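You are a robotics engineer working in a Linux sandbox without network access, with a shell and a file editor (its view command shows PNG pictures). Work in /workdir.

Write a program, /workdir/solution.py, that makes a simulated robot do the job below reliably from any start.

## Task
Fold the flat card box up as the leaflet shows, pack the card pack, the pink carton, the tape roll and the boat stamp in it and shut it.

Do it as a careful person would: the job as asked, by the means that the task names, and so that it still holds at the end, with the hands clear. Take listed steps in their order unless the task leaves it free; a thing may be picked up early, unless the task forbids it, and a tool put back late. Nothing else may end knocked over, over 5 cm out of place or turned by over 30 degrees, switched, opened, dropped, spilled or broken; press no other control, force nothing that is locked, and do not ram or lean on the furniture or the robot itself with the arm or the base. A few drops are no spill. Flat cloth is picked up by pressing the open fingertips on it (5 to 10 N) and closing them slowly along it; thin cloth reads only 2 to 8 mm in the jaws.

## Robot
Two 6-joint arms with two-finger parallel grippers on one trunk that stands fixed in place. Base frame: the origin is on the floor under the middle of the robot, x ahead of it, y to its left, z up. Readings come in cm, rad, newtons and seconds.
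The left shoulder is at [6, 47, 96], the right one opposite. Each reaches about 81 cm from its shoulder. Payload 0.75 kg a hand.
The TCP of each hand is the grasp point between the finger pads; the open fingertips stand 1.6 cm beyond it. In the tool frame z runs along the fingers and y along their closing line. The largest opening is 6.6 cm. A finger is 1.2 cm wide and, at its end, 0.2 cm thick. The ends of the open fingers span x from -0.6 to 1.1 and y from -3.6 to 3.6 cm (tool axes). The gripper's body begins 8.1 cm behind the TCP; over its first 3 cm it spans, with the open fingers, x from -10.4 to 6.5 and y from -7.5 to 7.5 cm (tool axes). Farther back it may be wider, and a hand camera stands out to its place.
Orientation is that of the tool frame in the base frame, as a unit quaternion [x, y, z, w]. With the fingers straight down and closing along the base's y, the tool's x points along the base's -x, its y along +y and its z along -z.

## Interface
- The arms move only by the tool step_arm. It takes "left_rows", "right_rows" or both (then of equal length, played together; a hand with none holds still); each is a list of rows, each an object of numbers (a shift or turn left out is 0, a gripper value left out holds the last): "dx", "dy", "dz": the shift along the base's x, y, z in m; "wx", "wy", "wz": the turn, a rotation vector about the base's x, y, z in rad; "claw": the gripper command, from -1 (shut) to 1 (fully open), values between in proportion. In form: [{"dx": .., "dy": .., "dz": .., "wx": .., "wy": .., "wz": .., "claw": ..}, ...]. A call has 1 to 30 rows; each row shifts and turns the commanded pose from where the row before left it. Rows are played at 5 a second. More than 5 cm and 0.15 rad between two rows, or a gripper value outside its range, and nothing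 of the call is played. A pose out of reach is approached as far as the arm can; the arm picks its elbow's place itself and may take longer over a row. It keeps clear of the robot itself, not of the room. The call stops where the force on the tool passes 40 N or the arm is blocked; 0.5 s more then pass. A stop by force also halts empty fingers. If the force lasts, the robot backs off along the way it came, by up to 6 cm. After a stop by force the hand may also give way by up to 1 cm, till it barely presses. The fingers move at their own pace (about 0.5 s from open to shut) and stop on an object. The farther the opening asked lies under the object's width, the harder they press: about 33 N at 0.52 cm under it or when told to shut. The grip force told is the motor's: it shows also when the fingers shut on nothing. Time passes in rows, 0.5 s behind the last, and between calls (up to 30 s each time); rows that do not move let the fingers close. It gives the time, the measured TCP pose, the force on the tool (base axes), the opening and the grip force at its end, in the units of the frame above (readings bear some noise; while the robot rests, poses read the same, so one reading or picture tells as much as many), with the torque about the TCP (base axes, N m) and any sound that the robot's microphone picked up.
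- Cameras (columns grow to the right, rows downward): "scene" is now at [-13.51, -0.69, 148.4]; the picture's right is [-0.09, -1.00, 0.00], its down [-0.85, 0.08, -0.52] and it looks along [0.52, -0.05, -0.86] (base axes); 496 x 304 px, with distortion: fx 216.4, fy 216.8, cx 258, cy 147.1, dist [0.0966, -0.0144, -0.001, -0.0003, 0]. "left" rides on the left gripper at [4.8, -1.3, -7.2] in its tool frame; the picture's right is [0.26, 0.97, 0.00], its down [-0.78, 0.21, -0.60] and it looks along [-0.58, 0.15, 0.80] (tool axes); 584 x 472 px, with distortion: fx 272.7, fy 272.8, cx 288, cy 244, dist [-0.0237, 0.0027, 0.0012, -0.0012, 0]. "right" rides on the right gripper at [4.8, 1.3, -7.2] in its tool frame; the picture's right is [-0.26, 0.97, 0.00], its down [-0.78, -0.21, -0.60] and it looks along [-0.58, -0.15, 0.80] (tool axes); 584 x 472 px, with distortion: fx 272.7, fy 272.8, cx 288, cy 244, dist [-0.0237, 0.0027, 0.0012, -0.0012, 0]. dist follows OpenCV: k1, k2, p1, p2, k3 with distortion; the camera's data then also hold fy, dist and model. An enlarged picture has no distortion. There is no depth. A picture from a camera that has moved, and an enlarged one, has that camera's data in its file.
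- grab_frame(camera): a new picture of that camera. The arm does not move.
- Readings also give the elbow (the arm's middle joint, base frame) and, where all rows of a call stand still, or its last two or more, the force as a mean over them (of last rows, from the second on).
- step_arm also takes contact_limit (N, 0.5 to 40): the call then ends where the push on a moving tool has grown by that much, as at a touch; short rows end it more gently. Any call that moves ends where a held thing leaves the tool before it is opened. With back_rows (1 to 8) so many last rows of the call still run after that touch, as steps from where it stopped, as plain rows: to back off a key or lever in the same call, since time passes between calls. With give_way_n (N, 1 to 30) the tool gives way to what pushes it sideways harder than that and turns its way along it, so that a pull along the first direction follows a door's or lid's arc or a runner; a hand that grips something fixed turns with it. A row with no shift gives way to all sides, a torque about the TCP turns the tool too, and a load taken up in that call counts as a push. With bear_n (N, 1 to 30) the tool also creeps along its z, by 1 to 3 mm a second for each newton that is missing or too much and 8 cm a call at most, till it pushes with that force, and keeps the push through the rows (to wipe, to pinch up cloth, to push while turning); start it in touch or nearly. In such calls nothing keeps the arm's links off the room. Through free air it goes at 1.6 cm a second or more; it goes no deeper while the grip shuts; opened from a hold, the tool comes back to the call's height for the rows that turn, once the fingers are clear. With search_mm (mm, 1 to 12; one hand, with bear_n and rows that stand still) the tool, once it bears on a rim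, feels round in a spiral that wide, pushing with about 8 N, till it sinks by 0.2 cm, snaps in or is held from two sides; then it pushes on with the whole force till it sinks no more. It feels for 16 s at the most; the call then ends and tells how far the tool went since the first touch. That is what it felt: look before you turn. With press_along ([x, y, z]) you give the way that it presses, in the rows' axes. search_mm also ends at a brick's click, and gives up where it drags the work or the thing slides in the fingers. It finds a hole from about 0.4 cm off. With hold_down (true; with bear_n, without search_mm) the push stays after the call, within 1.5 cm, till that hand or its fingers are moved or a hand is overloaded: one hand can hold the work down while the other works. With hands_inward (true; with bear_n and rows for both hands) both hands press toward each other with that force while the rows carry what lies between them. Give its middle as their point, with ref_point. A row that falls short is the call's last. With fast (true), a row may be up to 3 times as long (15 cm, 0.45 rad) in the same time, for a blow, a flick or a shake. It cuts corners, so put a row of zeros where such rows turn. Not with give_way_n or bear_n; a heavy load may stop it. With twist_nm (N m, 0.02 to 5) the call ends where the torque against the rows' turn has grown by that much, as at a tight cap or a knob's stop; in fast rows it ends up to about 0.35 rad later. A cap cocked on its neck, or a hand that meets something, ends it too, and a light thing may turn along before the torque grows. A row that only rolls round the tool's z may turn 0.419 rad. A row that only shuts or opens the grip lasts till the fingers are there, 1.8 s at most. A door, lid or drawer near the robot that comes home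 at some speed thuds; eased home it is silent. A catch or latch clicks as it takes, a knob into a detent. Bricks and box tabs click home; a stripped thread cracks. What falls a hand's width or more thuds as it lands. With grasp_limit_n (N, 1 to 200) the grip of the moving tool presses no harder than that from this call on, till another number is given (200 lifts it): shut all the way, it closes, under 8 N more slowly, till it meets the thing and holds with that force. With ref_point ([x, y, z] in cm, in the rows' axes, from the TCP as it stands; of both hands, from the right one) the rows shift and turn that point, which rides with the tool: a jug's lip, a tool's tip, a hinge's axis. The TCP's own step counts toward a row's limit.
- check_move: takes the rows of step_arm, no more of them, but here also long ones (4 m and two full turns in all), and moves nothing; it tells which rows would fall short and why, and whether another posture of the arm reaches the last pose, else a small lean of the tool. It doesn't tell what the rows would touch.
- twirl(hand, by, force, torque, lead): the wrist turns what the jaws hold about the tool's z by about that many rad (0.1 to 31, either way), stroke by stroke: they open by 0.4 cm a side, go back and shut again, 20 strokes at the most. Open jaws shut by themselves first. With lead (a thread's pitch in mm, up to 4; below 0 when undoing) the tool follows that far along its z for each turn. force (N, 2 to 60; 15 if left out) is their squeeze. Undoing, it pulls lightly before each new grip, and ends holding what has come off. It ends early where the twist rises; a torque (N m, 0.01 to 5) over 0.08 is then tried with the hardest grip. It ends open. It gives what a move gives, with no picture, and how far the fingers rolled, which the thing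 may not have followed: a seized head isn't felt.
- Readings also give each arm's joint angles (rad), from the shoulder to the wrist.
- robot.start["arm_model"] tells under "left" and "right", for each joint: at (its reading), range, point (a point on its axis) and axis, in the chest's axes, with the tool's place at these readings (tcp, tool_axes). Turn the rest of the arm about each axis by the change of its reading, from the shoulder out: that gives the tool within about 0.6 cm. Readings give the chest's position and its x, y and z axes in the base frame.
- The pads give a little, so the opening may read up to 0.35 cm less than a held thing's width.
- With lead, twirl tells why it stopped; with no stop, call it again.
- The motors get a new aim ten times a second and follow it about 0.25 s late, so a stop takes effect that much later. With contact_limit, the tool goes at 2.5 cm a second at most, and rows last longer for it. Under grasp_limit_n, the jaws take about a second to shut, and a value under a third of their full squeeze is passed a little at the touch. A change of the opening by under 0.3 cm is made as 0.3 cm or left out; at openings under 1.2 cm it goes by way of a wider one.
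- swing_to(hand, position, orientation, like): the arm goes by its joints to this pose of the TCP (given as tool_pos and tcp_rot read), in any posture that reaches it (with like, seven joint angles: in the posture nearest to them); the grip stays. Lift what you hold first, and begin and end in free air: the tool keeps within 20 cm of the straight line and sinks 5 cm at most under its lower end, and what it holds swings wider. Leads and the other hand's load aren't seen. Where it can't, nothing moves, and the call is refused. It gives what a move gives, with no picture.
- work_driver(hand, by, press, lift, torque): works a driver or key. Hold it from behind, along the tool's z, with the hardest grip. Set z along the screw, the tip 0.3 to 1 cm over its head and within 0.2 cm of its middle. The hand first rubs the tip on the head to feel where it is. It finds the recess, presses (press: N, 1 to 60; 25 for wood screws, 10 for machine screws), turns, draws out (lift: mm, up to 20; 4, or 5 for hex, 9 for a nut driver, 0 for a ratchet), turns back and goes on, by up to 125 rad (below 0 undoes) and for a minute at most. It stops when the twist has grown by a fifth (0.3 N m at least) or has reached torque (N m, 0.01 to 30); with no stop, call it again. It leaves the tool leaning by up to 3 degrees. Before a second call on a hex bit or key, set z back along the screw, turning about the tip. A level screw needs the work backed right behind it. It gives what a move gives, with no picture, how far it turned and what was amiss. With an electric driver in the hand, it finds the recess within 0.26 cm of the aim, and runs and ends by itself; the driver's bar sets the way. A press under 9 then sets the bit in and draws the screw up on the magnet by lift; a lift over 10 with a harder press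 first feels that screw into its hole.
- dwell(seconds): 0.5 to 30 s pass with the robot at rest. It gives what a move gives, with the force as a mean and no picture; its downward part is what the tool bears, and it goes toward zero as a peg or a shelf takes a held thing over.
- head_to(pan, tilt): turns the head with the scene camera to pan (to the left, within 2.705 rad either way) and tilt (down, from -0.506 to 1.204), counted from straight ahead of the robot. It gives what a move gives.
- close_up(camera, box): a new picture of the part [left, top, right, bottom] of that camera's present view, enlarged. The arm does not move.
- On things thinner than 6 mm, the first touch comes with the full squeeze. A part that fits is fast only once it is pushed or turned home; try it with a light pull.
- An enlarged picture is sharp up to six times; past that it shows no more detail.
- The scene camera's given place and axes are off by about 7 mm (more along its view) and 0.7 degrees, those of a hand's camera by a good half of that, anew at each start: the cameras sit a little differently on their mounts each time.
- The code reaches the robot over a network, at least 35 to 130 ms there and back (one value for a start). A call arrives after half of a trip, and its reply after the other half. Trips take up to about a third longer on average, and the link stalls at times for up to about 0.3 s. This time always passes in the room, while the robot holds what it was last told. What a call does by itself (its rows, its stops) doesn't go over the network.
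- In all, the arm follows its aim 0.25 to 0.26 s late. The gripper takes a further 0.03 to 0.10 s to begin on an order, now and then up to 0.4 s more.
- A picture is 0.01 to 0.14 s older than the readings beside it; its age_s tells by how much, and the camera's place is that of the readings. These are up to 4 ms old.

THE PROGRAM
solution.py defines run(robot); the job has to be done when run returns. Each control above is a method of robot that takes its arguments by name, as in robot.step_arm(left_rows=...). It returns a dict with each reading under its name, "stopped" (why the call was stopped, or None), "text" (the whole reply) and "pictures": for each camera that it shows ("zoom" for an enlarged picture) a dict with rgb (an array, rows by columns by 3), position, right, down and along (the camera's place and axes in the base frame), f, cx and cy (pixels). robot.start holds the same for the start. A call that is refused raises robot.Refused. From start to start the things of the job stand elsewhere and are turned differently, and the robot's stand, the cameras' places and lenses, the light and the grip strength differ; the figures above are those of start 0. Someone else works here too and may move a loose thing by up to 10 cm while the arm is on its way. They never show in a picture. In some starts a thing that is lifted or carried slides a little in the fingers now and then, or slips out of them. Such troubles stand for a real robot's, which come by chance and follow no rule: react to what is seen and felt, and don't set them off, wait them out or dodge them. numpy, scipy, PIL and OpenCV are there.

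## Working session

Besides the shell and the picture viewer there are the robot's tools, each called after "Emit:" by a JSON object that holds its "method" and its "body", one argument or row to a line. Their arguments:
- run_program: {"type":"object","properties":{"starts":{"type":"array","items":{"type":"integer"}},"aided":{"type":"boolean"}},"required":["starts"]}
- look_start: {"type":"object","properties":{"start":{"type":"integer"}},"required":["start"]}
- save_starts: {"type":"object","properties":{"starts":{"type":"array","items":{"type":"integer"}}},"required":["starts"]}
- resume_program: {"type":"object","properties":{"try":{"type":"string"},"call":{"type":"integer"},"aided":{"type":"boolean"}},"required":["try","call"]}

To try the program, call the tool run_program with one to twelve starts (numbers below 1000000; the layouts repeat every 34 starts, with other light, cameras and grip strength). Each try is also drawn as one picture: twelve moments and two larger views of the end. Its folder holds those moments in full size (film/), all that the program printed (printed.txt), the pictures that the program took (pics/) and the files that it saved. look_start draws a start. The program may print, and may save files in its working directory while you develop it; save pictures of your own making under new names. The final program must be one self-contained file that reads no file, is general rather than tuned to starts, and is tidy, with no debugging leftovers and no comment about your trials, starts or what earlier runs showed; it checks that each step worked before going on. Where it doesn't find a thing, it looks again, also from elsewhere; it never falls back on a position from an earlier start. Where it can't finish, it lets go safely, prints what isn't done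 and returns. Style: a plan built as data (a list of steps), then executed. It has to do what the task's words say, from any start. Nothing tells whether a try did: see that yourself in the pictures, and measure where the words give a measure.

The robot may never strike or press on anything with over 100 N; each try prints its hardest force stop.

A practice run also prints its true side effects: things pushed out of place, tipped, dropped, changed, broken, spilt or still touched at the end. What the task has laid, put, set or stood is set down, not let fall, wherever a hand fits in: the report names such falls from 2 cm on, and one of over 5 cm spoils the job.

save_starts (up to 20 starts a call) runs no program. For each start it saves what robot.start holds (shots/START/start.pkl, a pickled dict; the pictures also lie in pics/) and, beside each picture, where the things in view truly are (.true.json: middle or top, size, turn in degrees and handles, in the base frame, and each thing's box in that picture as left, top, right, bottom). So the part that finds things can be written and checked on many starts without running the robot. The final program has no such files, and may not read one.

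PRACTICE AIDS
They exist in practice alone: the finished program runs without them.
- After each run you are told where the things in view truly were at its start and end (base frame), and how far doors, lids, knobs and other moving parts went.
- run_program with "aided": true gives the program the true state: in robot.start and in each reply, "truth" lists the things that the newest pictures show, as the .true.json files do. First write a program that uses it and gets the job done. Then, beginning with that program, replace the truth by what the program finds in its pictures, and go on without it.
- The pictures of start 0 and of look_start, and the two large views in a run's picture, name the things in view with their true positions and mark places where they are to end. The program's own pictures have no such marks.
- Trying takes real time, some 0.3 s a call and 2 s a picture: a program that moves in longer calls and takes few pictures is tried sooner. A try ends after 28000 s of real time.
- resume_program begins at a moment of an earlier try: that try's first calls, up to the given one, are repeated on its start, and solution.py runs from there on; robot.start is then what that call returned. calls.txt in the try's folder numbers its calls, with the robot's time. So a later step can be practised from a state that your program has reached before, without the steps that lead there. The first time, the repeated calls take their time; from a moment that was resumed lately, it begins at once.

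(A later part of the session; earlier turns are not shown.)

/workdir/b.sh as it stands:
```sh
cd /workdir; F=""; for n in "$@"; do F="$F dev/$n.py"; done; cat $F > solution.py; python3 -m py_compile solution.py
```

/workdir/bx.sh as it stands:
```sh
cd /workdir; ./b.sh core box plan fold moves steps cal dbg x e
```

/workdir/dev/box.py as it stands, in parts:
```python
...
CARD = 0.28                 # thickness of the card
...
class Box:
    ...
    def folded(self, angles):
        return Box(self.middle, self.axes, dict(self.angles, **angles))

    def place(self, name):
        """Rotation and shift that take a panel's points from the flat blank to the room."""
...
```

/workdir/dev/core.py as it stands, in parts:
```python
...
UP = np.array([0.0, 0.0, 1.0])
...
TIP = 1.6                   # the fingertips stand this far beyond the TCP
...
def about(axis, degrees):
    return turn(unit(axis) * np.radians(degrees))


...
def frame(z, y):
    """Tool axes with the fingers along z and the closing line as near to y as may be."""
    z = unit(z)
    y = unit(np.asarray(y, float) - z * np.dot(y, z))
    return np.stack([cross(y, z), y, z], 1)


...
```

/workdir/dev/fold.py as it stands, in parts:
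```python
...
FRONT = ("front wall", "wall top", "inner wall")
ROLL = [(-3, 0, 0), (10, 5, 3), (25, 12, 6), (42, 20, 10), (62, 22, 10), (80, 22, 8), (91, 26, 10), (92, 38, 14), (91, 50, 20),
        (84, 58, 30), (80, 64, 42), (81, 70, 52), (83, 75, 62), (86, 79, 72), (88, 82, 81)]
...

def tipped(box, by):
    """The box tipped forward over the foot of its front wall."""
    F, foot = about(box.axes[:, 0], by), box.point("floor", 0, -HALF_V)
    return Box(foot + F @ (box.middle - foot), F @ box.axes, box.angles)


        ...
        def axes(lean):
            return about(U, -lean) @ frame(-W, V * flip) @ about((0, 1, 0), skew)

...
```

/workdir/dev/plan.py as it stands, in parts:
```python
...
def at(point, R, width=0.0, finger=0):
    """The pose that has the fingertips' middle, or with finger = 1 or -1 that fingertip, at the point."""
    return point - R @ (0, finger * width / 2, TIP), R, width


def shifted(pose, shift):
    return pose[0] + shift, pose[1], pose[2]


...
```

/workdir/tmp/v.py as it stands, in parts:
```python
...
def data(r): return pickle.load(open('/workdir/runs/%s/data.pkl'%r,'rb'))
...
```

```bash
cd /workdir; cat dev/cal.py dev/dbg.py dev/x.py dev/e.py
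```

```text
CAL={(1, 'right'): [0.0246, 0.0081, -0.0057, -0.0692, -0.0657, -0.011, -1.4231, 0.1332, 0.0969, -0.0095, 0.0075, 0.0293, 0.1802, -0.2763, -0.0044, -0.0002, -0.0004], (1, 'left'): [0.0169, -0.0029, 0.0079, -0.0513, 0.0004, -0.0225, 0.2606, 0.2204, 0.0758, -0.0054, -0.0036, -0.5419, 0.2393, 0.0889, 0.0057, 0.0036, -0.0005], (2, 'right'): [-0.0052, -0.0033, -0.0053, 0.0172, -0.0008, -0.0457, -0.2696, -0.147, 0.0418, -0.0002, -0.0036, -0.364, 0.0034, -0.2126, 0.0053, 0.0023, -0.0008], (2, 'left'): [-0.0155, -0.0104, -0.0016, 0.0612, -0.0348, 0.0329, -0.6264, -0.5109, -0.0187, 0.0025, -0.0085, 0.1715, -0.2962, -0.4615, 0.0014, -0.0, 0.0007], (42, 'right'): [-0.0159, 0.0008, 0.0045, 0.0511, 0.0067, -0.0617, 0.1615, -0.0995, 0.1358, 0.0012, -0.0034, -1.2502, -0.2223, 1.5867, 0.002, -0.0041, -0.0012], (42, 'left'): [0.0025, -0.0033, 0.0013, -0.0109, 0.0123, 0.0006, 0.2871, 0.112, 0.1269, -0.0001, -0.0012, 0.4999, -0.3436, -0.1736, -0.0039, 0.0017, 0.0002]}
import pickle
np.set_printoptions(precision=2, suppress=True, linewidth=200)
LOG=open('log.txt','w'); DATA=[]; TRUTH={}
def log(*a): print(*a,file=LOG,flush=True)
_call=Bot.call
FRESH=set()
def note(r):
    if r.get('truth'): FRESH.clear()
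    for t in r.get('truth') or []: n=t['name'].replace('flat card box ',''); TRUTH[n]=t; FRESH.add(n)
def call(self,name,**k):
    r=_call(self,name,**k); note(r); self.n=getattr(self,'n',0)+1
    if r.get('stopped'): log('STOP',r['stopped'][:110])
    for line in r.get('text','').split('\n'):
        if any(w in line for w in ('click','thud','sound','crack')): log('SOUND',line[:160])
    return r
Bot.call=call
def rec(b,tag='',**more):
    r={k:v for k,v in b.last.items() if k not in('pictures','text','arm_model','truth')}
    r.update(tag=tag,truth=dict(TRUTH),n=b.n,**more)
    for h in (b.left,b.right): r[h.side]=dict(command=h.command,aim=h.aim,play=h.play,sag=h.sag)
    DATA.append(r)
def dump(): pickle.dump(DATA,open('data.pkl','wb'))
def tbox():
    t=TRUTH['flat card box']; return np.array(t['centre'][:2]+[74.0]),about(UP,t['yaw'])
def angles(): return {k:t['now'] for k,t in TRUTH.items() if 'now' in t and abs(t['now'])>1.5}
def proj(c,P):
    q=np.asarray(P,float)-c['position']; z=q@c['along']
    return np.stack([c['f']*(q@c['right'])/z+c['cx'],c['f']*(q@c['down'])/z+c['cy']],-1)
def aim(b,P):
    d=np.asarray(P)-np.array([-13,0,148.4])
    b.call('head_to',pan=float(np.arctan2(d[1],d[0]+8)),tilt=float(np.arctan2(-d[2],np.hypot(d[0],d[1]))))
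    b.cam=b.call('grab_frame',camera='scene')['pictures']['scene']
def snap(b,P,w=83):
    c=proj(b.cam,P); h=w*304/496
    return b.call('close_up',camera='scene',box=[int(x) for x in (c[0]-w/2,c[1]-h/2,c[0]+w/2,c[1]+h/2)])['pictures']['zoom']
MODEL={"left": {"point": [[6.0, 47.0, -4.81], [6.0, 47.0, 0.0], [6.0, 47.0, 0.0], [18.39, 34.64, 25.08], [32.44, 20.62, 22.64], [39.47, 13.61, 21.42], [39.38, 13.74, 10.95]], "tcp": [39.31, 13.86, 1.45]}, "right": {"point": [[6.0, -47.0, -4.8], [6.0, -47.0, 0.0], [6.0, -47.0, 0.0], [4.34, -45.46, 30.5], [18.59, -58.69, 25.8], [25.71, -65.31, 23.46], [25.54, -65.18, 12.98]], "tcp": [25.38, -65.07, 3.49]}}
def begin(robot):
    b=Bot(robot,MODEL); note(robot.start); b.n=0
    return b
def tips(h,o,B):
    p,R=h.pose; return [B.T@(p+R@[0,s*h.opening/2,TIP]-o) for s in (1,-1)]
def rep(b,h,t):
    o,B=tbox(); T=TRUTH['flat card box']
    log(t,*tips(h,o,B),'w',h.opening,h.grip,np.round(B.T@h.force),angles(),T['centre'],T['yaw'],T['tilt'])
_pr=Hand.play_rows
def pr(self,*a,**k):
    s=_pr(self,*a,**k); rec(self.bot,'',hand=self.side,stop=s); return s
Hand.play_rows=pr
def st(p): return np.array([(p[0]+p[1]-20)/2**.5,(p[0]-p[1])/2**.5])
BOARD={1:(58,-10,-47)}
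Z=np.zeros(3); DOWN=[0,0,-1]
def run(robot):
    try: go(robot)
    except Trouble as e: log('TROUBLE',e)
    finally: dump()
def fromst(s,t): return np.array([10+(s+t)/2**.5,10+(s-t)/2**.5,74.14])
def setup(robot):
    b=begin(robot); b.table_edge=20/2**.5
    T=BOARD.get(globals().get('START',1)); c,R=np.array(T[:2]+(0,)),about(UP,T[2])
    g=[c+R@(u,v,z) for u in np.linspace(-8.5,8.5,13) for v in np.linspace(-9.5,9.5,14) for z in (74.9,76.6) if z<75 or (abs(u)<7.5 and abs(v)<8.5)]
    l=[np.array([43,52,74])+np.array([27,-32,0])*t+np.array([0.38,0.32,0.87])*z for t in np.linspace(0,1,20) for z in range(0,30,2)]
    b.things=np.array(g+l,float); return b
def see(b,fresh=True):
    if fresh: b.call('grab_frame',camera='scene')
    t=TRUTH['flat card box']; B=about(UP,t['yaw']); ang=dict({k:GUESS[SHORT[k]] for k in CREASES if SHORT[k] in GUESS},**{k:v['now'] for k,v in TRUTH.items() if k in CREASES})
    X=Box(Z,np.eye(3),ang); A=[Z];C=[t['centre']]
    for n in CREASES:
        if n in FRESH and (PANELS[n][0] in FRESH or PANELS[n][0]=='floor') and PANELS[n][0] in('floor','left side','right side','back wall','front wall'):
            c,o,nn=X.hinge(n); ax=cross(o,nn); a=np.array(TRUTH[n]['axis'],float); p=np.array(TRUTH[n]['pivot'],float)
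            if PANELS[n][0]=='floor': A+=[c]; C+=[p]; AX.append((ax,a))
    A,C=np.array(A),np.array(C,float); V=[(x-A.mean(0),y-C.mean(0)) for x,y in zip(A,C)]
    for ax,a in AX: V.append((ax*8,a*8*np.sign((B@ax)@a)))
    AX.clear(); V.append((np.array([3.,0,0]),B[:,0]*3))
    if t['tilt']<1: V.append((UP*50,UP*50))
    else: V.append((UP,UP))
    R=Rotation.align_vectors([y for x,y in V],[x for x,y in V])[0].as_matrix()
    m=C.mean(0)-R@A.mean(0)
    if t['tilt']<1 and m[2]<74.2: m[2]=74.14
    return Box(m,R,ang)
AX=[]; GUESS={}
def brief(X): return '%s yaw %.0f z %.1f tilt %.0f %s'%(st(X.middle),X.yaw,X.middle[2],np.degrees(np.arccos(min(1,X.axes[2,2]))),' '.join('%s:%d'%(SHORT[k],round(v)) for k,v in X.angles.items() if abs(v)>2.5))
SHORT={k:''.join(w[0] for w in k.split()) for k in CREASES}; SHORT['lid']='lid'; SHORT['lid flap']='flap'
def rp(b,h,t):
    X=see(b,False); p,R=h.pose
    log('  ',b.n,t,h.side[0],np.round(X.axes.T@(p+R[:,2]*TIP-X.middle),1),'err',np.round(X.axes.T@(p-h.aim[0]),1),'w',h.opening,h.grip,np.round(X.axes.T@h.force),brief(X))
def look(b,tag=''):
    for h in (b.left,b.right): park(h,see(b,False))
    X=see(b); z=snap(b,X.middle+X.axes[:,1]*4,130); X=see(b,False); DATA.append(dict(pic=z,truth=dict(TRUTH),tag=tag,box=(X.middle,X.axes,X.angles))); log('LOOK',b.n,tag,brief(X)); b.box=X; return X
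def shot(b,w=110):
    X=see(b,False); z=snap(b,X.middle+UP*2,w); X=see(b,False); DATA.append(dict(pic=z,truth=dict(TRUTH),tag='busy',box=(X.middle,X.axes,X.angles),balls=[h.balls for h in (b.left,b.right)]))
_lead=lead
EACH=[3]
def lead(h,way,step=0.8,free=False):
    if free: return _lead(h,way,step,free)
    for i in range(0,len(way),EACH[0]):
        try: _lead(h,way[i:i+EACH[0]],step)
        finally:
            if not QUIET: rp(h.bot,h,'.')
_bear=bear
def bear(h,*a,**k): _bear(h,*a,**k); rp(h.bot,h,'bear')
def go(robot):
    b=setup(robot)
    for h in (b.left,b.right): h.correct(np.array(CAL[(START,h.side)]))
    X=see(b); aim(b,np.array([33,5,74.]))
    try: job(b)
    finally: log('end',b.n)

QUIET=[]; SKIP=[2]
_urge=urge
def urge(h,way,*a):
    for i,p in enumerate(way):
        QUIET.append(1)
        try: _urge(h,[p],*a)
        finally:
            QUIET.clear()
            if i%SKIP[0]==SKIP[0]-1 or i==len(way)-1: rp(h.bot,h,'urge')
_knead=knead
def knead(h,way):
    for i in range(0,len(way),EACH[0]):
        try: _knead(h,way[i:i+EACH[0]])
        finally: rp(h.bot,h,'k')
_urge_both=urge_both
def urge_both(b,l,r,*a):
    for x,y in zip(l,r):
        try: _urge_both(b,[x],[y],*a)
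        finally: rp(b,b.left,'both'); rp(b,b.right,'both')
START=1
def P(x,y): return np.array([x,y,74.14])
GUESS.update(ls=85,rs=85,lbe=88,rbe=91,lfe=90,rfe=90)
def job(b):
    L,H=b.left,b.right; SKIP[0]=4; EACH[0]=1
    box=look(b); hand=H
    _, way = pinned(hand, roll_stroke(box), ROLL_SETTINGS, Keep([box], FRONT), box, "floor", [(0,u,v) for u in (-4,0) for v in (0,2)], "roll the front wall")
    urge(hand, way[1:-1], 0.04)
    ease(hand); rise(L)
    p,R,_=way[-1]; p=np.r_[H.pose[0][:2],p[2]]
    lead(H,[(p,R,2.1)]); log('n',b.n)
    lead(H,[(p,R,0)])
    for dz in (0,-0.3,-0.6,-0.9,-1.2):
        H.move([(p+UP*dz,R,0)]*2,0.3); rp(b,H,'down')
    ease(H); p=H.aim[0]
    lead(hand, [(p, R, 2.5), (p + UP * 5, R, 2.5)], 1.5)
    rise(hand, 3)
    look(b)
```

```bash
cd /workdir; cat dev/sight.py dev/room.py dev/calib.py
```

```text
# ---------------------------------------------------------------- pictures, and fitting the box to them

class View:
    """A picture without distortion, with the camera's place and its axes right, down and along."""

    def __init__(self, picture):
        self.f, self.centre = picture["f"], np.array([picture["cx"], picture["cy"]])
        self.position = np.array(picture["position"], float)
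        self.axes = Rotation.from_matrix(np.stack([picture[key] for key in ("right", "down", "along")], 1)).as_matrix()
        rgb = np.asarray(picture["rgb"], np.float32)
        if "dist" in picture:
            K = np.array([[self.f, 0, self.centre[0]], [0, picture["fy"], self.centre[1]], [0, 0, 1]])
            plain = np.array([[self.f, 0, self.centre[0]], [0, self.f, self.centre[1]], [0, 0, 1]])
            rgb = cv2.undistort(rgb, K, np.array(picture["dist"], float), None, plain)
        self.rgb = cv2.GaussianBlur(rgb, (0, 0), 0.7)
        self.clear = np.zeros(rgb.shape[:2], np.uint8)
        self.clear[3:-3, 3:-3] = 1
        red, blue, bright = self.rgb[..., 0], self.rgb[..., 2], self.rgb.sum(2)
        light = np.percentile(bright, 90)
        warm = (red - blue) / (bright + 0.3 * light) / 0.14
        grey = (bright > 0.45 * light) & (warm < 0.5)
        self.table = np.median(self.rgb[grey], 0) if grey.any() else np.full(3, light / 4)
        self.warm = np.float32((red / self.table[0] - blue / self.table[2]) / ((bright + 0.3 * light) / self.table.sum()) / 0.34)
        self.shade = np.log(red + 0.03 * light)

    def project(self, points, pose=None):
        position, axes = pose or (self.position, self.axes)
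        q = (points - position) @ axes
        return self.f * q[..., :2] / np.maximum(q[..., 2:], 0.5) + self.centre

    def hide(self, points, margin):
        """Leave out the part of the picture that a convex body covers."""
        hull = cv2.convexHull(np.clip(self.project(points), -3000, 3000).astype(np.int32))
        cv2.fillConvexPoly(self.clear, hull, 0)
        cv2.polylines(self.clear, [hull], True, 0, 2 * margin)


def pick(image, pixels):
    return cv2.remap(image, pixels.astype(np.float32), None, cv2.INTER_LINEAR)


def open_to(view, points):
    """Which of these points the view shows, past the deck and what has been left out."""
    rays = points - view.position
    slope = rays[..., 0] / np.minimum(rays[..., 2], -1e-6)
    past = np.minimum(*(points[..., 0] + slope * np.maximum(0, z - points[..., 2]) for z in (DECK_Z, TABLE + 2.5)))
    return (pick(view.clear, view.project(points)) > 0) & (past > DECK_X + 1.3) & (rays @ view.axes[:, 2] > 2)


def rims():
    """Points along the edges of each panel: place, outward direction, edge number, and the crease it lies on."""
    found, number = {}, 0
    for name, (_, _, _, outline) in PANELS.items():
        loops = [outline]
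        if name == "floor":
            loops += [np.c_[oblong(u, u + 3.75, -6.25, -5.75), np.zeros(4)][::-1] for u in (-6.55, 2.8)]
        sense = np.sign(cv2.contourArea(outline[:, :2].astype(np.float32), True))
        rows = []
        for a, b in (pair for loop in loops for pair in zip(loop, np.roll(loop, -1, 0))):
            length, number = np.linalg.norm(b - a), number + 1
            out = sense * cross(b - a, UP) / length
            for t in np.arange(0.35, length - 0.3, 0.45):
                point = a + (b - a) * t / length
                beyond = tuple(map(float, (point + 0.02 * out)[:2]))
                joined = [other for other, panel in PANELS.items() if (panel[0] == name or other == PANELS[name][0])
                          and cv2.pointPolygonTest(panel[3][:, :2].astype(np.float32), beyond, False) > 0]
                crease = -1 if not joined else CREASES.index(name if joined[0] == PANELS[name][0] else joined[0])
                rows.append(np.r_[point, out, number, crease])
        found[name] = np.array(rows)
    return found


RIMS = rims()
FACES = {}
for _name, _panel in PANELS.items():
    FACES[_name] = cv2.fillPoly(np.zeros((900, 600), np.uint8), [np.int32(np.round(_panel[3][:, :2] * 20 + (300, 340)))], 1)


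def crossings(places, origin, points):
    """For each panel, how far along the ray from the origin to each point it is met (1 is at the point)."""
    met = []
    for name, (R, t) in places.items():
        o, d = (origin - t) @ R, (points - origin) @ R
        s = -o[2] / np.where(np.abs(d[:, 2]) < 1e-9, 1e-9, d[:, 2])
        cell = np.clip((o[:2] + s[:, None] * d[:, :2]) * 20 + (300.5, 340.5), 0, (599, 899)).astype(int)
        met.append(np.where((FACES[name][cell[:, 1], cell[:, 0]] > 0) & (s > 0), s, np.inf))
    return np.array(met)


class Edges:
    """The edges of the box that a view shows, and where the picture has them."""

    def __init__(self, view, box):
        self.view, self.local = view, {}
        places = {name: box.place(name) for name in PANELS}
        bent = np.r_[[abs(box.angles[name]) > 30 for name in CREASES], True]
        rows, owners = [], []
        for k, (name, (R, t)) in enumerate(places.items()):
            rim = RIMS[name][bent[RIMS[name][:, 7].astype(int)]].copy()
            rim[:, 2] = np.sign((view.position - t) @ R[:, 2]) * CARD / 2
            rows.append(np.c_[rim, rim[:, :3] @ R.T + t, rim[:, 3:6] @ R.T, np.tile(R[:, 2], (len(rim), 1))])
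            owners += [k] * len(rim)
        rows, owners = np.vstack(rows), np.array(owners)
        points, out, normal = rows[:, 8:11], rows[:, 11:14], rows[:, 14:17]
        rays = points - view.position
        distance = np.linalg.norm(rays, axis=1)
        pixels = view.project(points)
        tangent = view.project(points + 0.05 * np.cross(normal, out)) - pixels
        across = tangent[:, ::-1] * (1, -1) / (np.linalg.norm(tangent, axis=1, keepdims=True) + 1e-9)
        across *= np.sign(((view.project(points + 0.05 * out) - pixels) * across).sum(1))[:, None]
        met = crossings(places, view.position, points)
        met[owners, np.arange(len(owners))] = np.inf
        seen = (met.min(0) > 1 - 0.25 / distance) & (np.abs((rays * normal).sum(1)) > 0.12 * distance) & open_to(view, points[None])[0]
        beside = points + (across @ view.axes[:, :2].T) * 0.22
        self.free = np.isinf(crossings(places, view.position, beside).min(0))[seen]
        self.owners, self.local, self.number = owners[seen], rows[seen, :3], rows[seen, 6]
        self.pixels, self.across, self.scale = pixels[seen], across[seen], view.f / distance[seen]

    def points(self, box):
        places = [box.place(name) for name in PANELS]
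        R, t = np.array([p[0] for p in places])[self.owners], np.array([p[1] for p in places])[self.owners]
        return np.einsum("nij,nj->ni", R, self.local) + t

    def strengths(self, reach):
        """How much each pixel on a line across each edge looks like that edge."""
        offsets = np.arange(-reach - 2, reach + 3)
        lines = self.pixels[:, None] + offsets[None, :, None] * self.across[:, None]
        warm, shade, clear = (pick(image, lines) for image in (self.view.warm, self.view.shade, self.view.clear))

        def step(a):
            return (a[:, :-4] + 2 * a[:, 1:-3] - 2 * a[:, 3:-1] - a[:, 4:]) / 3

        carded = np.clip(2 * warm[:, :-4], 0, 1) * clear[:, :-4] * clear[:, 4:]
        return carded * np.tanh(2 * np.where(self.free[:, None], np.maximum(0, step(warm) + 0.2 * step(shade)),
                                             1.5 * np.abs(step(shade))))

    def match(self, reach):
        """Find each edge within `reach` pixels of where it is expected."""
        raw = self.strengths(reach)
        pooled = raw.copy()
        for shift in (-1, 1):
            pooled += 0.5 * np.roll(raw, shift, 0) * (np.roll(self.number, shift) == self.number)[:, None]
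        offsets = np.arange(-reach, reach + 1)
        best = np.clip((pooled * np.exp(-0.5 * (offsets / reach) ** 2)).argmax(1), 1, 2 * reach - 1)
        a, b, c = (pooled[np.arange(len(best)), best + i] for i in (-1, 0, 1))
        self.found = offsets[best] + np.clip(0.5 * (a - c) / np.minimum(a - 2 * b + c, -1e-6), -1, 1)
        self.weight = np.clip(b - 0.15, 0, 1)
        return self

    def misses(self, box, pose=None):
        return ((self.view.project(self.points(box), pose) - self.pixels) * self.across).sum(1) - self.found


def solve(misses, x, prior, weight, noise, rounds=3):
    """Robust least squares. `prior` is the information matrix that holds x to zero."""
    for _ in range(rounds):
        e = misses(x)
        J = np.array([(misses(x + d) - e) / 1e-4 for d in np.eye(len(x)) * 1e-4]).T
        for _ in range(2):
            w = weight / noise ** 2 / (1 + (e / noise) ** 2) ** 1.5
            information = J.T @ (J * w[:, None]) + prior
            step = -np.linalg.solve(information, J.T @ (w * e) + prior @ x)
            x, e = x + step, e + J @ step
    return x, information


def grid(middle, half, step, height):
    """Points of a level square about the middle, as the rows (x) and columns (y) of a picture from above."""
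    line = np.arange(-half, half + step / 2, step)
    return np.stack(np.broadcast_arrays(middle[0] + line[:, None], middle[1] + line, height), -1)


def best_place(evidence, cells, outlines, yaws, rim=1.5):
    """Where, and at which yaw, a shape covers the most evidence and has the least of it about its rim.

    `outlines(yaw)` gives the shape's polygons about the origin.
    """
    step, best = cells[1, 0, 0] - cells[0, 0, 0], (-np.inf,)
    for yaw in yaws:
        polygons = outlines(yaw)
        half = int((max(np.abs(polygon[:, :2]).max() for polygon in polygons) + rim) / step) + 2
        shape = np.zeros((2 * half + 1, 2 * half + 1), np.uint8)
        for polygon in polygons:
            cv2.fillPoly(shape, [np.int32(np.round((polygon[:, 1::-1] / step + half) * 16))], 1, shift=4)
        about_it = cv2.distanceTransform(1 - shape, cv2.DIST_L2, 3) * step < rim
        scores = cv2.filter2D(np.float32(evidence), -1, np.float32(2 * shape) - about_it, borderType=cv2.BORDER_CONSTANT)
        cell = np.unravel_index(scores.argmax(), scores.shape)
        if scores[cell] / about_it.sum() > best[0]:
            best = scores[cell] / about_it.sum(), cells[cell], yaw
    return best


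def search_box(view, box, half, turns):
    """The box moved and turned to where the picture has card of its shape."""
    cells = grid(box.middle, half + 28, 0.5, box.middle[2])
    evidence = np.clip(3 * pick(view.warm, view.project(cells)) - 1.5, -1, 1) * open_to(view, cells)

    def outlines(yaw):
        turned = Box(box.middle, about(UP, yaw), box.angles)
        corners = [PANELS[name][3] @ R.T + t - view.position for name in PANELS for R, t in [turned.place(name)]]
        return [c * (box.middle - view.position)[2] / c[:, 2:] + view.position - box.middle for c in corners]

    _, middle, yaw = best_place(evidence, cells, outlines, box.yaw + np.asarray(turns))
    return Box(middle, about(UP, yaw), box.angles)


def varied(box, x):
    """The box shifted by x[:2] cm, turned by x[2] degrees, and its creases turned by the rest."""
    return Box(box.middle + (x[0], x[1], 0), about(UP, box.yaw + x[2]), {name: box.angles[name] + d for name, d in zip(CREASES, x[3:])})


def refine(views, box, loose, reaches=(7, 5, 3, 3)):
    """Fit the box's place and its loose creases to the edges nearby; a crease that does not show stays as it is."""
    x, prior = np.zeros(3 + len(CREASES)), np.diag(np.r_[1.5, 1.5, 5, [8 if name in loose else 0.1 for name in CREASES]] ** -2.0)
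    for reach in reaches:
        found = [Edges(view, varied(box, x)).match(reach) for view in views]
        x, _ = solve(lambda x: np.concatenate([edges.misses(varied(box, x)) for edges in found]), x, prior,
                     0.3 * np.concatenate([edges.weight for edges in found]), max(1, reach / 2.5), 1)
    return varied(box, x)


def support(views, box):
    """How well the pictures bear out each panel's edges (their sum), and how many of its points they show."""
    total, count = np.zeros(len(PANELS)), np.zeros(len(PANELS))
    for view in views:
        edges = Edges(view, box)
        total += np.bincount(edges.owners, (edges.strengths(2) * (0.6, 0.95, 1, 0.95, 0.6)).max(1), len(PANELS))
        count += np.bincount(edges.owners, minlength=len(PANELS))
    return total, count


def merit(views, box):
    total, count = support(views, box)
    return (total - 0.4 * count).sum()


def agreement(views, box):
    total, count = support(views, box)
    return total.sum() / max(60, count.sum())


def scan(views, box, name, expected):
    """The box with one crease at the angle that suits the pictures best, its next panel turning along or not."""
    child = {"back wall": "lid", "front wall": "wall top", "wall top": "inner wall"}.get(name)
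    angles = np.arange(-30 if "ear" in name else 0, 96 if "wall" in name else 125, 3 if name in ("back wall", "lid") else 5)
    options = [box] + [box.folded({name: angle}) for angle in angles]
    if child:
        options += [box.folded({name: angle, child: box.angles[child] + box.angles[name] - angle}) for angle in angles
                    if -5 < box.angles[child] + box.angles[name] - angle < 110]
    return max(options, key=lambda option: merit(views, option) + 1.5 * (option is box)
               - min(3, abs(option.angles[name] - expected) / 10))


def fit_box(views, guesses, loose):
    """The box as the pictures show it. The first guess is what is expected."""
    starts = guesses + [search_box(views[0], guess, 14, range(-40, 41, 4)) for guess in guesses]
    box = max((refine(views, start, loose, (12, 8, 5, 3, 3)) for start in starts), key=lambda box: merit(views, box))
    for _ in range(3):
        before = box
        for name in loose:
            box = scan(views, box, name, guesses[0].angles[name])
        if box is before:
            break
        box = refine(views, box, loose)
    return box


# ---------------------------------------------------------------- the table and what else is on it

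def table_edge(view):
    """The table's front edge: the direction into the table, and how far along it the edge lies."""
    tone = np.float32(np.clip(view.rgb.sum(2) / view.table.sum() * 1.3, 0, 1) * np.clip(1.4 - 4 * np.abs(view.warm), 0, 1))
    offsets, best = np.arange(0, 36, 0.1), (-np.inf,)
    for degrees in np.arange(33, 57, 0.5):
        inward = heading(degrees)
        points = offsets[:, None, None] * inward + np.arange(10, 60, 0.5)[:, None] * cross(inward, UP) + UP * TABLE
        pixels = view.project(points)
        shown, tones = open_to(view, points) & (pick(view.warm, pixels) < 0.6), pick(tone, pixels)
        steps = (np.maximum(0, tones[8:] - tones[:-8]) * shown[8:]).sum(1)
        if steps.max() > best[0]:
            best = steps.max(), inward, offsets[steps.argmax() + 4]
    if best[0] < 5:
        raise Trouble("the table's edge is not to be seen")
    return best[1:]


def clutter(view, inward, edge):
    """Points of what lies on the table. The leaflet, large and white, is taken to rise from its rim."""
    cells = grid((55, 15), 50, 0.5, TABLE + 0.9)
    rgb, warm = (pick(image, view.project(cells)) for image in (view.rgb, view.warm))
    shown = open_to(view, cells) & (cells @ inward > edge + 1)
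    white = np.uint8(shown & ((rgb / view.table).min(2) > 1.27))
    coloured = np.uint8(shown & (np.abs(warm) > 0.5) & (rgb.max(2) > 0.6 * view.table.max()))
    tall = np.zeros_like(white)
    for outline in cv2.findContours(cv2.morphologyEx(white, cv2.MORPH_CLOSE, np.ones((3, 3))), cv2.RETR_EXTERNAL, cv2.CHAIN_APPROX_SIMPLE)[0]:
        if cv2.contourArea(outline) > 400:
            cv2.fillConvexPoly(tall, cv2.convexHull(outline), 1)
    rise = np.minimum(0.35 * cv2.distanceTransform(tall, cv2.DIST_L2, 3), 20)[..., None]
    points = cells + (view.position - cells) * rise / (view.position[2] - TABLE)
    taken = (tall | cv2.morphologyEx(coloured | white, cv2.MORPH_OPEN, np.ones((4, 4)))) > 0
    near = np.linalg.norm(cells[..., :2] - (35, 10), axis=2) < 48
    return np.vstack([points[::3, ::3][(taken & near)[::3, ::3]], UP * 500])


# ---------------------------------------------------------------- learning the errors of arms and cameras

ERRORS = np.r_[np.radians([1.5, 1, 1, 3, 2.5, 3]), 1.3, 1.3, 0.3, np.radians([0.5, 0.5]), [0.6] * 3, np.radians([0.4] * 3)]


class Shot:
    """A picture of a hand's camera with the joint readings that go with it."""

    def __init__(self, hand):
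        self.hand, self.picture = hand, hand.bot.call("grab_frame", camera=hand.side)["pictures"][hand.side]
        self.q, self.opening, self.reading = hand.q, hand.opening, hand.reading
        self.plain = View(self.picture)

    def camera(self, errors):
        (p0, R0), (p, R) = self.reading, Arm(*self.hand.build, errors).pose(self.q)
        return p + R @ ((self.plain.position - p0) @ R0 + errors[11:14]), R @ turn(errors[14:]) @ R0.T @ self.plain.axes

    def view(self, margin=10):
        view, (p, R) = View(self.picture), self.hand.arm.pose(self.q)
        view.position, view.axes = self.camera(self.hand.errors)
        finger = np.array([(x, y, z) for xs, ys, z in (((-0.5, 1), (0, 0.3), 1.7), ((-1.6, 1.9), (0, 3.6), -4), ((-1.6, 1.9), (0,), -6))
                           for x in xs for y in ys])
        for side in (1, -1):
            view.hide(p + ((finger + (0, self.opening / 2, 0)) * (1, side, 1)) @ R.T, margin)
        return view


def fit_camera(view, box, reaches=(50, 35, 22, 12, 6, 4, 3), spread=(1.5, 0.06)):
    """Move a view's camera till the box lies as in its picture. Returns the share of edges found, and the information."""
    position, axes, x = view.position, view.axes, np.zeros(6)

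    def pose(x):
        return position + x[:3], turn(x[3:]) @ axes

    for reach in reaches:
        edges = Edges(view, box).match(reach)
        x, information = solve(lambda x: edges.misses(box, pose(x)), x, np.diag(np.repeat(spread, 3) ** -2.0),
                               0.15 * edges.weight, max(1, reach / 2.5), 2)
        view.position, view.axes = pose(x)
    return (edges.weight * (np.abs(edges.misses(box)) < 1.5)).sum() / max(80, len(edges.weight)), information


def shown_share(hand, pose, dots):
    """Roughly which share of these points the hand's camera shows clear of the fingers."""
    q = (dots - pose[0]) @ pose[1] - (4.8, 0, -7.2)
    depth = np.maximum(q @ (-0.58, 0, 0.81), 1e-3)
    down = q @ (-0.81, 0, -0.58) / depth
    return ((np.abs(q[:, 1]) < depth) & (down > -0.85) & (down < 0.1)).mean()


def viewpoints(hand, box, count):
    """Poses, as unlike each other as may be, from which the hand's camera shows most of the box."""
    random, dots, found = np.random.default_rng(0), box.dots(), []
    toward = unit((hand.arm.shoulder - box.middle) * (1, 1, 0))
    for _ in range(4000):
        place = box.middle + 9 * toward + random.uniform((-12, -12, 7), (12, 12, 14))
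        pose = at(place, leaning(heading(random.uniform(0, 360)), heading(random.uniform(0, 360)) * random.uniform(0, 48)), OPEN)
        if shown_share(hand, pose, dots) > 0.65 and strain(hand, pose, dots, True)[0] < 0.2:
            found.append(pose)
    if len(found) < count:
        raise Trouble(f"the {hand.side} hand finds no view of the box")
    qs = np.array([hand.arm.joints(*pose[:2]) for pose in found]) * (3, 2, 2, 1, 1.5, 0.7)
    chosen = [int(qs[:, 5].argmin())]
    while len(chosen) < count:
        chosen.append(int(np.linalg.norm(qs[:, None] - qs[chosen], axis=2).min(1).argmax()))
    return [found[i] for i in sorted(chosen, key=lambda i: qs[i, 5])]


def fit_hand(hand, shots, box):
    """Find the hand's errors from its pictures of the box. Returns how many pictures agree with them."""
    for margin in (25, 10):
        fits = []
        for shot in shots:
            view = shot.view(margin)
            share, information = fit_camera(view, box)
            if share > 0.6:
                scatter = np.linalg.inv(information) + np.diag(np.repeat((0.05, 0.002), 3) ** 2)
                fits.append((shot, view, np.linalg.cholesky(np.linalg.inv(scatter)).T))
        if len(fits) < 4:
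            return 0

        def misses(errors):
            return np.concatenate([whiten @ np.r_[position - view.position, rotvec(axes @ view.axes.T)]
                                   for shot, view, whiten in fits for position, axes in [shot.camera(errors)]])

        errors = hand.errors
        for noise in (50, 10, 3):
            errors, _ = solve(misses, errors, np.diag(ERRORS ** -2), noise ** 2, noise, 2)
        hand.correct(errors)
    return int((np.abs(misses(errors)).reshape(-1, 6).max(1) < 4).sum())
```

```bash
cd /workdir; cat tmp/v.py; cat tmp/c3.py; ls runs | tail -30; cat runs/057*/log.txt | cut -c1-220; ls shots/1 shots/1/pics
```

```text
import sys,pickle,os,time,json
os.chdir('/workdir/tmp')
exec(''.join(open('/workdir/dev/%s.py'%n).read() for n in os.environ.get('MODS','core box plan fold sight calib room').split()))
np.set_printoptions(precision=2, suppress=True, linewidth=200)
def log(*a): pass
Z=np.zeros(3)
def data(r): return pickle.load(open('/workdir/runs/%s/data.pkl'%r,'rb'))
def start(i):
    s=pickle.load(open(f'/workdir/shots/{i}/start.pkl','rb')); T={}
    for c in ('scene','left','right'):
        for t in json.load(open(f'/workdir/shots/{i}/pics/000_{c}.true.json'))['things']: T[t['name'].replace('flat card box ','')]=t
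    return s,T
def flat(T):
    X=Box(Z,np.eye(3)); A=[];B=[]
    for n in CREASES:
        if n in T: A.append(X.hinge(n)[0][:2]); B.append(T[n]['pivot'][:2])
    A,B=np.array(A),np.array(B); a,c=A-A.mean(0),B-B.mean(0); yaw=np.arctan2((a[:,0]*c[:,1]-a[:,1]*c[:,0]).sum(),(a*c).sum()); R=about(UP,np.degrees(yaw))
    return Box(np.r_[B.mean(0)-R[:2,:2]@A.mean(0),74.14],R)
def draw(v,X,k=1):
    im=np.ascontiguousarray(v.rgb[...,::-1].astype(np.uint8)); im[v.clear==0,0]=90; im=cv2.resize(im,None,fx=k,fy=k,interpolation=cv2.INTER_CUBIC); E=Edges(v,X)
    for p,f in zip(E.pixels,E.free): cv2.circle(im,tuple(int(x) for x in (p+.5)*k),1,(0,0,255) if f else (255,0,0),-1)
    return im
def mont(T,n,k=1,out='a'):
    T=[cv2.resize(t,T[0].shape[1::-1]) for t in T]
    while len(T)%n: T.append(T[0]*0)
    cv2.imwrite('/workdir/tmp/%s.png'%out,cv2.resize(np.vstack([np.hstack(T[i:i+n]) for i in range(0,len(T),n)]),None,fx=k,fy=k,interpolation=cv2.INTER_AREA))
exec(open('/workdir/tmp/v.py').read())
CAL={}
for r in sys.argv[1:]:
  D=data(r); X=flat(D[-1]['truth'])
  for h in (H,L):
    S=[]
    for d in D:
        if d['tag']=='hand' and d['side']==h.side:
            s=Shot.__new__(Shot); s.hand,s.picture,s.reading,s.opening=h,d['cam'],d['pose'],6.6; s.q=h.motors.joints(*s.reading); s.plain=View(s.picture); S.append(s)
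    h.correct(np.zeros(17)); t0=time.time(); n=fit_hand(h,S,X); full=h.arm; CAL[(int(r.split('start')[1]),h.side)]=[round(float(x),4) for x in h.errors]
    print(r,h.side,n,np.degrees(h.errors[:6]),h.errors[6:9],h.errors[11:14],round(time.time()-t0))
    qs=np.array([s.q for s in S])*(3,2,2,1,1.5,.7)
    test=[full.joints(*at(np.array([x,y*(1 if h is L else -1)+5,76.]),leaning(heading(sp),heading(a)*25))[:2]) for x in (26,40) for y in (0,10) for sp in (0,130,250) for a in (0,90,180,270)]
    test=[q for q in test if full.slack(q)>0.05]
    for k in (8,12):
        c=[int(qs[:,5].argmin())]
        while len(c)<k: c.append(int(np.linalg.norm(qs[:,None]-qs[c],axis=2).min(1).argmax()))
        h.correct(np.zeros(17)); n=fit_hand(h,[S[i] for i in c],X); e=np.array([h.arm.pose(q)[0]-full.pose(q)[0] for q in test]); print('   ',k,n,np.sqrt((e**2).mean(0)),abs(e).max(0))
open('/workdir/dev/cal.py','w').write('CAL='+repr(CAL)+'\n')
t0=time.time(); print(len(viewpoints(H,X,12)),len(viewpoints(L,X,12)),time.time()-t0)
030_start1
031_start1
032_start1
033_start1
033_start2
033_start42
034_start1
035_start1
036_start1
037_start1
038_start1
039_start1
040_start1
041_start1
042_start1
043_start1
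044_start1
045_start1
046_start1
047_start1
048_start1
049_start1
050_start1
051_start1
052_start1
053_start1
054_start1
055_start1
056_start1
057_start1
LOOK 5  [11.42 23.2 ] yaw -18 z 74.1 tilt 0 rs:83 rfe:91 rbe:91 ls:85 lfe:92 lbe:88
   chose roll the front wall [0.2  0.37 0.31] ((0, 30, 15, 20, 1), (-4, 0, 30, 90, 180))
   11 bear l [-4.2  0.1  0.3] err [0. 0. 0.] w 0.0 17.5 [ 0.  1. 18.] [11.44 23.21] yaw -18 z 74.1 tilt 0 rs:83 rfe:91 rbe:91 ls:79 lfe:92 lbe:92
   25 urge r [ -0.6 -11.7   6.3] err [0.  0.1 0.2] w 0.0 18.4 [-4. -6.  0.] [12.03 23.09] yaw -16 z 74.1 tilt 0 fw:51 wt:9 iw:8 rs:83 rfe:91 rbe:91 ls:79 lfe:91 lbe:92
   33 urge r [-0.7 -5.   6.7] err [-0.3  0.3  0.1] w 2.75 0.0 [-0. -1.  4.] [12.02 23.11] yaw -16 z 74.1 tilt 0 fw:95 wt:34 iw:14 rs:80 rfe:133 rbe:91 ls:77 lfe:118 lbe:92
   39 urge r [-0.4 -6.6  4.1] err [0.1 0.3 0.7] w 5.38 0.1 [-2. -5. 25.] [12.01 23.15] yaw -16 z 74.1 tilt 0 fw:83 wt:93 iw:14 rs:92 rfe:101 rbe:91 ls:92 lfe:104 lbe:92
STOP stopped in row 2 (right hand): the force on the tool passed its limit at 40 N (the readings are from after the
end 40
TROUBLE the right hand was stopped
shots/1:
pics
start.pkl

shots/1/pics:
000_left.json
000_left.png
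000_left.true.json
000_right.json
000_right.png
000_right.true.json
000_scene.json
000_scene.png
000_scene.true.json
```

View /workdir/start0/pics/000_scene.png

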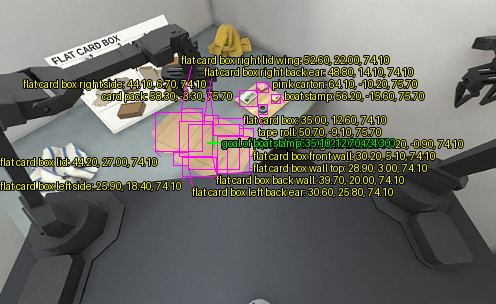

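```bash
cd /workdir; cat > tmp/d1.py <<'E'
exec(open('/workdir/tmp/v.py').read())
for r in sys.argv[1:]:
    print(r)
    for d in data(r):
        if d.get('hand')=='right':
            T=d['truth']; t=T['flat card box']; B=about(UP,t['yaw']); R=Rotation.from_quat(d['right_tcp_rot']).as_matrix()
            print(d['n'],np.round(B.T@(d['right']['aim'][0]+d['right']['aim'][1][:,2]*TIP-np.r_[t['centre'][:2],74.14]),1),d['right_gripper_width'],np.round(B.T@d['right_force']),t['centre'][:2],[round(T[k]['now']) for k in ('front wall','wall top','inner wall','right front ear','left front ear','right side','left side')])
E
python3 tmp/d1.py 057_start1 056_start1
```

```text
057_start1
6 [ -0.5 -17.9   3.9] 0.0 [1. 1. 3.] [34.5, 1.7] [0, 0, 0, 91, 92, 83, 79]
12 [ -0.7 -18.1  -0. ] 0.0 [-2. -4.  4.] [34.5, 1.7] [0, 0, 0, 91, 92, 83, 79]
13 [ -0.6 -18.   -2.2] 0.0 [-2. -4.  4.] [34.5, 1.7] [0, 0, 0, 91, 92, 83, 79]
14 [ -0.6 -15.   -2.1] 0.0 [ -5. -17.  10.] [34.5, 1.7] [0, 0, 0, 91, 92, 83, 79]
15 [ -0.9 -15.2  -2.1] 0.0 [ -3. -16.   4.] [34.6, 1.9] [0, 0, 0, 91, 91, 83, 79]
16 [ -1.4 -15.4  -2.1] 0.0 [  0. -18.   5.] [34.8, 2.0] [0, 0, 0, 91, 91, 83, 79]
17 [ -1.3 -15.3   0.6] 0.0 [ 7. -5. -5.] [34.8, 2.2] [12, 11, 9, 91, 91, 83, 79]
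18 [ -1.3 -15.3   0.6] 0.0 [ 8. -5. -3.] [34.8, 2.2] [12, 11, 10, 91, 91, 83, 79]
19 [ -1.3 -15.3   0.6] 0.0 [ 6. -4. -1.] [34.8, 2.2] [12, 11, 10, 91, 91, 83, 79]
20 [ -1.3 -14.1   3.5] 0.0 [ 3. -6. -5.] [34.8, 2.2] [23, 15, 13, 91, 91, 83, 79]
21 [ -1.3 -14.1   3.5] 0.0 [ 2. -4. -6.] [34.8, 2.2] [26, 13, 11, 91, 91, 83, 79]
22 [ -1.3 -14.1   3.5] 0.0 [ 2. -1. -5.] [34.8, 2.2] [29, 12, 11, 91, 91, 83, 79]
23 [ -0.6 -11.8   6.2] 0.0 [-3. -5. -2.] [34.8, 2.2] [50, 10, 9, 91, 91, 83, 79]
24 [ -0.6 -11.8   6.2] 0.0 [-3. -4.  0.] [34.8, 2.2] [50, 10, 8, 91, 91, 83, 79]
25 [ -0.6 -11.8   6.2] 0.0 [-4. -6.  0.] [34.8, 2.2] [51, 9, 8, 91, 91, 83, 79]
26 [-0.5 -9.3  7.4] 0.0 [-5. -8.  2.] [34.8, 2.2] [68, 9, 8, 91, 91, 83, 79]
27 [-0.5 -9.3  7.4] 0.0 [-3. -8.  2.] [34.8, 2.2] [68, 9, 8, 91, 91, 83, 79]
28 [-0.5 -9.3  7.4] 0.0 [ 2. -3.  2.] [34.8, 2.2] [68, 9, 8, 91, 91, 83, 79]
29 [-0.4 -7.   7.8] 0.0 [-4. -9.  1.] [34.8, 2.2] [85, 6, 5, 91, 91, 83, 79]
30 [-0.3 -5.5  7.4] 0.65 [ -5. -13.   2.] [34.8, 2.2] [94, 15, 11, 131, 114, 82, 79]
31 [-0.3 -5.4  6.7] 2.73 [ -4. -11.   4.] [34.8, 2.2] [95, 32, 14, 138, 121, 81, 78]
32 [-0.3 -5.4  6.7] 2.73 [-3. -6.  4.] [34.8, 2.2] [95, 32, 14, 136, 120, 81, 77]
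33 [-0.3 -5.4  6.7] 2.75 [-0. -1.  4.] [34.8, 2.2] [95, 34, 14, 133, 118, 80, 77]
34 [-0.4 -5.9  5.7] 4.79 [-5. -5.  6.] [34.9, 2.2] [94, 50, 12, 117, 110, 80, 77]
35 [-0.5 -6.6  5.1] 5.8 [-4. -4.  6.] [34.9, 2.1] [85, 73, 12, 104, 106, 83, 82]
36 [-0.5 -6.9  4.4] 5.8 [-5. -6.  6.] [34.9, 2.1] [86, 84, 12, 105, 108, 88, 88]
37 [-0.5 -6.8  3.4] 5.46 [-4. -3. 14.] [34.9, 2.1] [83, 94, 12, 101, 104, 92, 92]
38 [-0.5 -6.8  3.4] 5.38 [-2. -5. 21.] [34.9, 2.1] [83, 93, 13, 101, 104, 92, 92]
39 [-0.5 -6.8  3.4] 5.38 [-2. -5. 25.] [34.9, 2.1] [83, 93, 14, 101, 104, 92, 92]
40 [-0.4 -5.8  4. ] 4.12 [1. 2. 4.] [34.9, 2.1] [84, 91, 16, 101, 103, 92, 92]
056_start1
6 [ -0.5 -18.    3.9] 0.0 [2. 0. 3.] [34.5, 1.7] [0, 0, 0, 91, 92, 83, 79]
12 [ -0.6 -18.   -0. ] 0.0 [-2. -4.  3.] [34.5, 1.7] [0, 0, 0, 91, 92, 83, 79]
13 [ -0.7 -17.9  -2.2] 0.0 [-1. -4.  4.] [34.5, 1.7] [0, 0, 0, 91, 92, 83, 79]
14 [ -0.6 -15.   -2.1] 0.0 [ -6. -18.  10.] [34.5, 1.7] [0, 0, 0, 91, 92, 83, 79]
15 [ -1.  -15.1  -2.1] 0.0 [ -4. -18.   7.] [34.6, 1.8] [0, 0, 0, 91, 92, 83, 79]
16 [ -1.  -15.3  -2.1] 0.0 [ -2. -23.   8.] [34.7, 1.9] [0, 0, 0, 91, 92, 83, 79]
17 [ -1.4 -15.3   0.6] 0.0 [ 5. -8. -4.] [34.9, 2.1] [12, 12, 11, 91, 91, 83, 79]
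18 [ -1.4 -15.3   0.6] 0.0 [ 5. -8. -0.] [34.9, 2.1] [12, 13, 12, 91, 91, 83, 79]
19 [ -1.4 -15.3   0.6] 0.0 [ 6. -5. -0.] [34.9, 2.1] [10, 13, 12, 91, 91, 83, 79]
20 [ -1.4 -14.    3.5] 0.0 [ 2. -6. -3.] [34.9, 2.1] [22, 17, 14, 91, 91, 83, 79]
21 [ -1.4 -14.    3.5] 0.0 [ 3. -4. -5.] [34.9, 2.1] [25, 16, 12, 91, 91, 83, 79]
22 [ -1.4 -14.    3.5] 0.0 [ 4.  2. -5.] [34.9, 2.1] [28, 15, 11, 91, 91, 83, 79]
23 [ -0.7 -11.7   6.2] 0.0 [-3. -7. -1.] [34.9, 2.1] [50, 13, 8, 91, 91, 83, 79]
24 [ -0.7 -11.7   6.2] 0.0 [-3. -5. -1.] [34.9, 2.1] [50, 13, 8, 91, 91, 83, 79]
25 [ -0.7 -11.7   6.2] 0.0 [-2. -3. -0.] [34.9, 2.1] [49, 12, 8, 91, 91, 83, 79]
26 [-0.6 -9.2  7.4] 0.0 [-5. -9.  2.] [34.9, 2.1] [66, 13, 9, 91, 91, 83, 79]
27 [-0.5 -6.8  7.8] 0.0 [-3. -9.  1.] [34.9, 2.0] [85, 10, 6, 91, 91, 83, 79]
28 [-0.5 -5.3  7.4] 0.65 [ -6. -13.   2.] [34.9, 2.0] [94, 16, 10, 124, 109, 82, 79]
29 [-0.5 -5.2  6.7] 2.71 [ -4. -12.   3.] [34.9, 2.0] [95, 32, 13, 135, 118, 82, 78]
30 [-0.5 -5.7  5.7] 4.83 [-1. -5.  6.] [34.9, 2.0] [94, 49, 13, 119, 107, 81, 77]
31 [-0.5 -5.7  5.7] 4.83 [-0. -2.  5.] [34.9, 2.0] [93, 53, 12, 114, 108, 81, 78]
32 [-0.5 -6.5  5.1] 5.86 [2. 3. 7.] [34.9, 2.0] [88, 70, 12, 103, 104, 83, 83]
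33 [-0.5 -6.8  4.4] 5.84 [-3. -6.  6.] [34.9, 2.0] [81, 90, 12, 99, 101, 90, 90]
34 [-0.5 -6.8  3.4] 5.54 [-3. -6. 14.] [34.9, 2.1] [87, 89, 14, 105, 107, 91, 91]
35 [-0.5 -6.8  3.4] 5.52 [ 3.  2. 20.] [34.9, 2.1] [88, 89, 14, 106, 108, 92, 92]
36 [-0.5 -6.8  3.4] 5.56 [ 4.  8. 20.] [34.9, 2.1] [88, 88, 15, 106, 108, 92, 92]
37 [-0.5 -6.5  2.4] 4.24 [-1.  4.  6.] [34.9, 2.1] [88, 87, 76, 90, 90, 89, 89]
38 [-0.5 -6.4  2.4] 4.26 [-4. -3.  0.] [34.9, 2.0] [88, 87, 76, 90, 90, 89, 89]
39 [-0.5 -6.4  2.4] 4.22 [-0.  3. -3.] [34.9, 2.0] [88, 87, 75, 90, 89, 89, 89]
40 [-0.5 -6.1  1.7] 3.09 [-3. -2.  0.] [34.8, 1.9] [88, 84, 69, 89, 89, 89, 89]
41 [-0.5 -6.3  1.2] 2.16 [ 4. 12.  2.] [34.8, 1.9] [88, 87, 76, 90, 90, 89, 89]
42 [-0.5 -6.6  1.4] 2.21 [ 6. 16. -4.] [34.8, 1.9] [88, 87, 76, 90, 90, 89, 89]
43 [-0.7 -6.2  1.6] 1.3 [-3. -6.  2.] [34.7, 2.0] [89, 73, 98, 90, 90, 88, 88]
```

```bash
cd /workdir; python3 - <<'E'
s=open('dev/fold.py').read()
a=s.index('ROLL = ['); b=s.index('def tipped')
s=s[:a]+'''ROLL = [(-3, 0, 0), (12, 8, 6), (28, 12, 10), (48, 10, 9), (67, 9, 8), (84, 8, 6), (90, 18, 11), (90, 34, 12), (89, 52, 12),
        (88, 70, 12), (88, 84, 14), (88, 86, 28), (88, 86, 44), (89, 85, 60), (89, 83, 75)]


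def roll_stroke(box):
    """One finger lifts the front wall and rolls its inner part over; then the jaws pinch the two together."""
    U, V, W = box.axes.T

    def make(u, first, last, skew, flip):
        def pose(angles):
            total, bent = sum(angles), box.folded(dict(zip(FRONT, angles)))
            lean = np.interp(total, [30, 120, 190], [first, last, 0])
            R = about(U, lean) @ about(V, skew) @ frame(-W, V * flip)
            point = bent.point("inner wall", u, -15.85, -CARD / 2) - V * np.interp(total, [0, 90, 130], [0.8, 0.5, 0])
            point += 1.8 * R[:, 2] if total < 90 - lean else np.interp(total, [100, 150], [1.3, 0.8]) * bent.place("inner wall")[0][:, 1]
            return at(point, R, np.interp(total, [120, 170, 200, 218, 234, 247], [0, 5.8, 5.8, 4.8, 3.6, 2.6]), flip)
        poses = [pose(angles) for angles in ROLL]
        return [shifted(poses[0], -V * 2.5)] + poses + [at(box.point("floor", u, -6.38, 1.2), poses[-1][1], 0.0)]
    return make


'''+s[b:]
open('dev/fold.py','w').write(s)
E
./bx.sh
```

```text
(no output)
```

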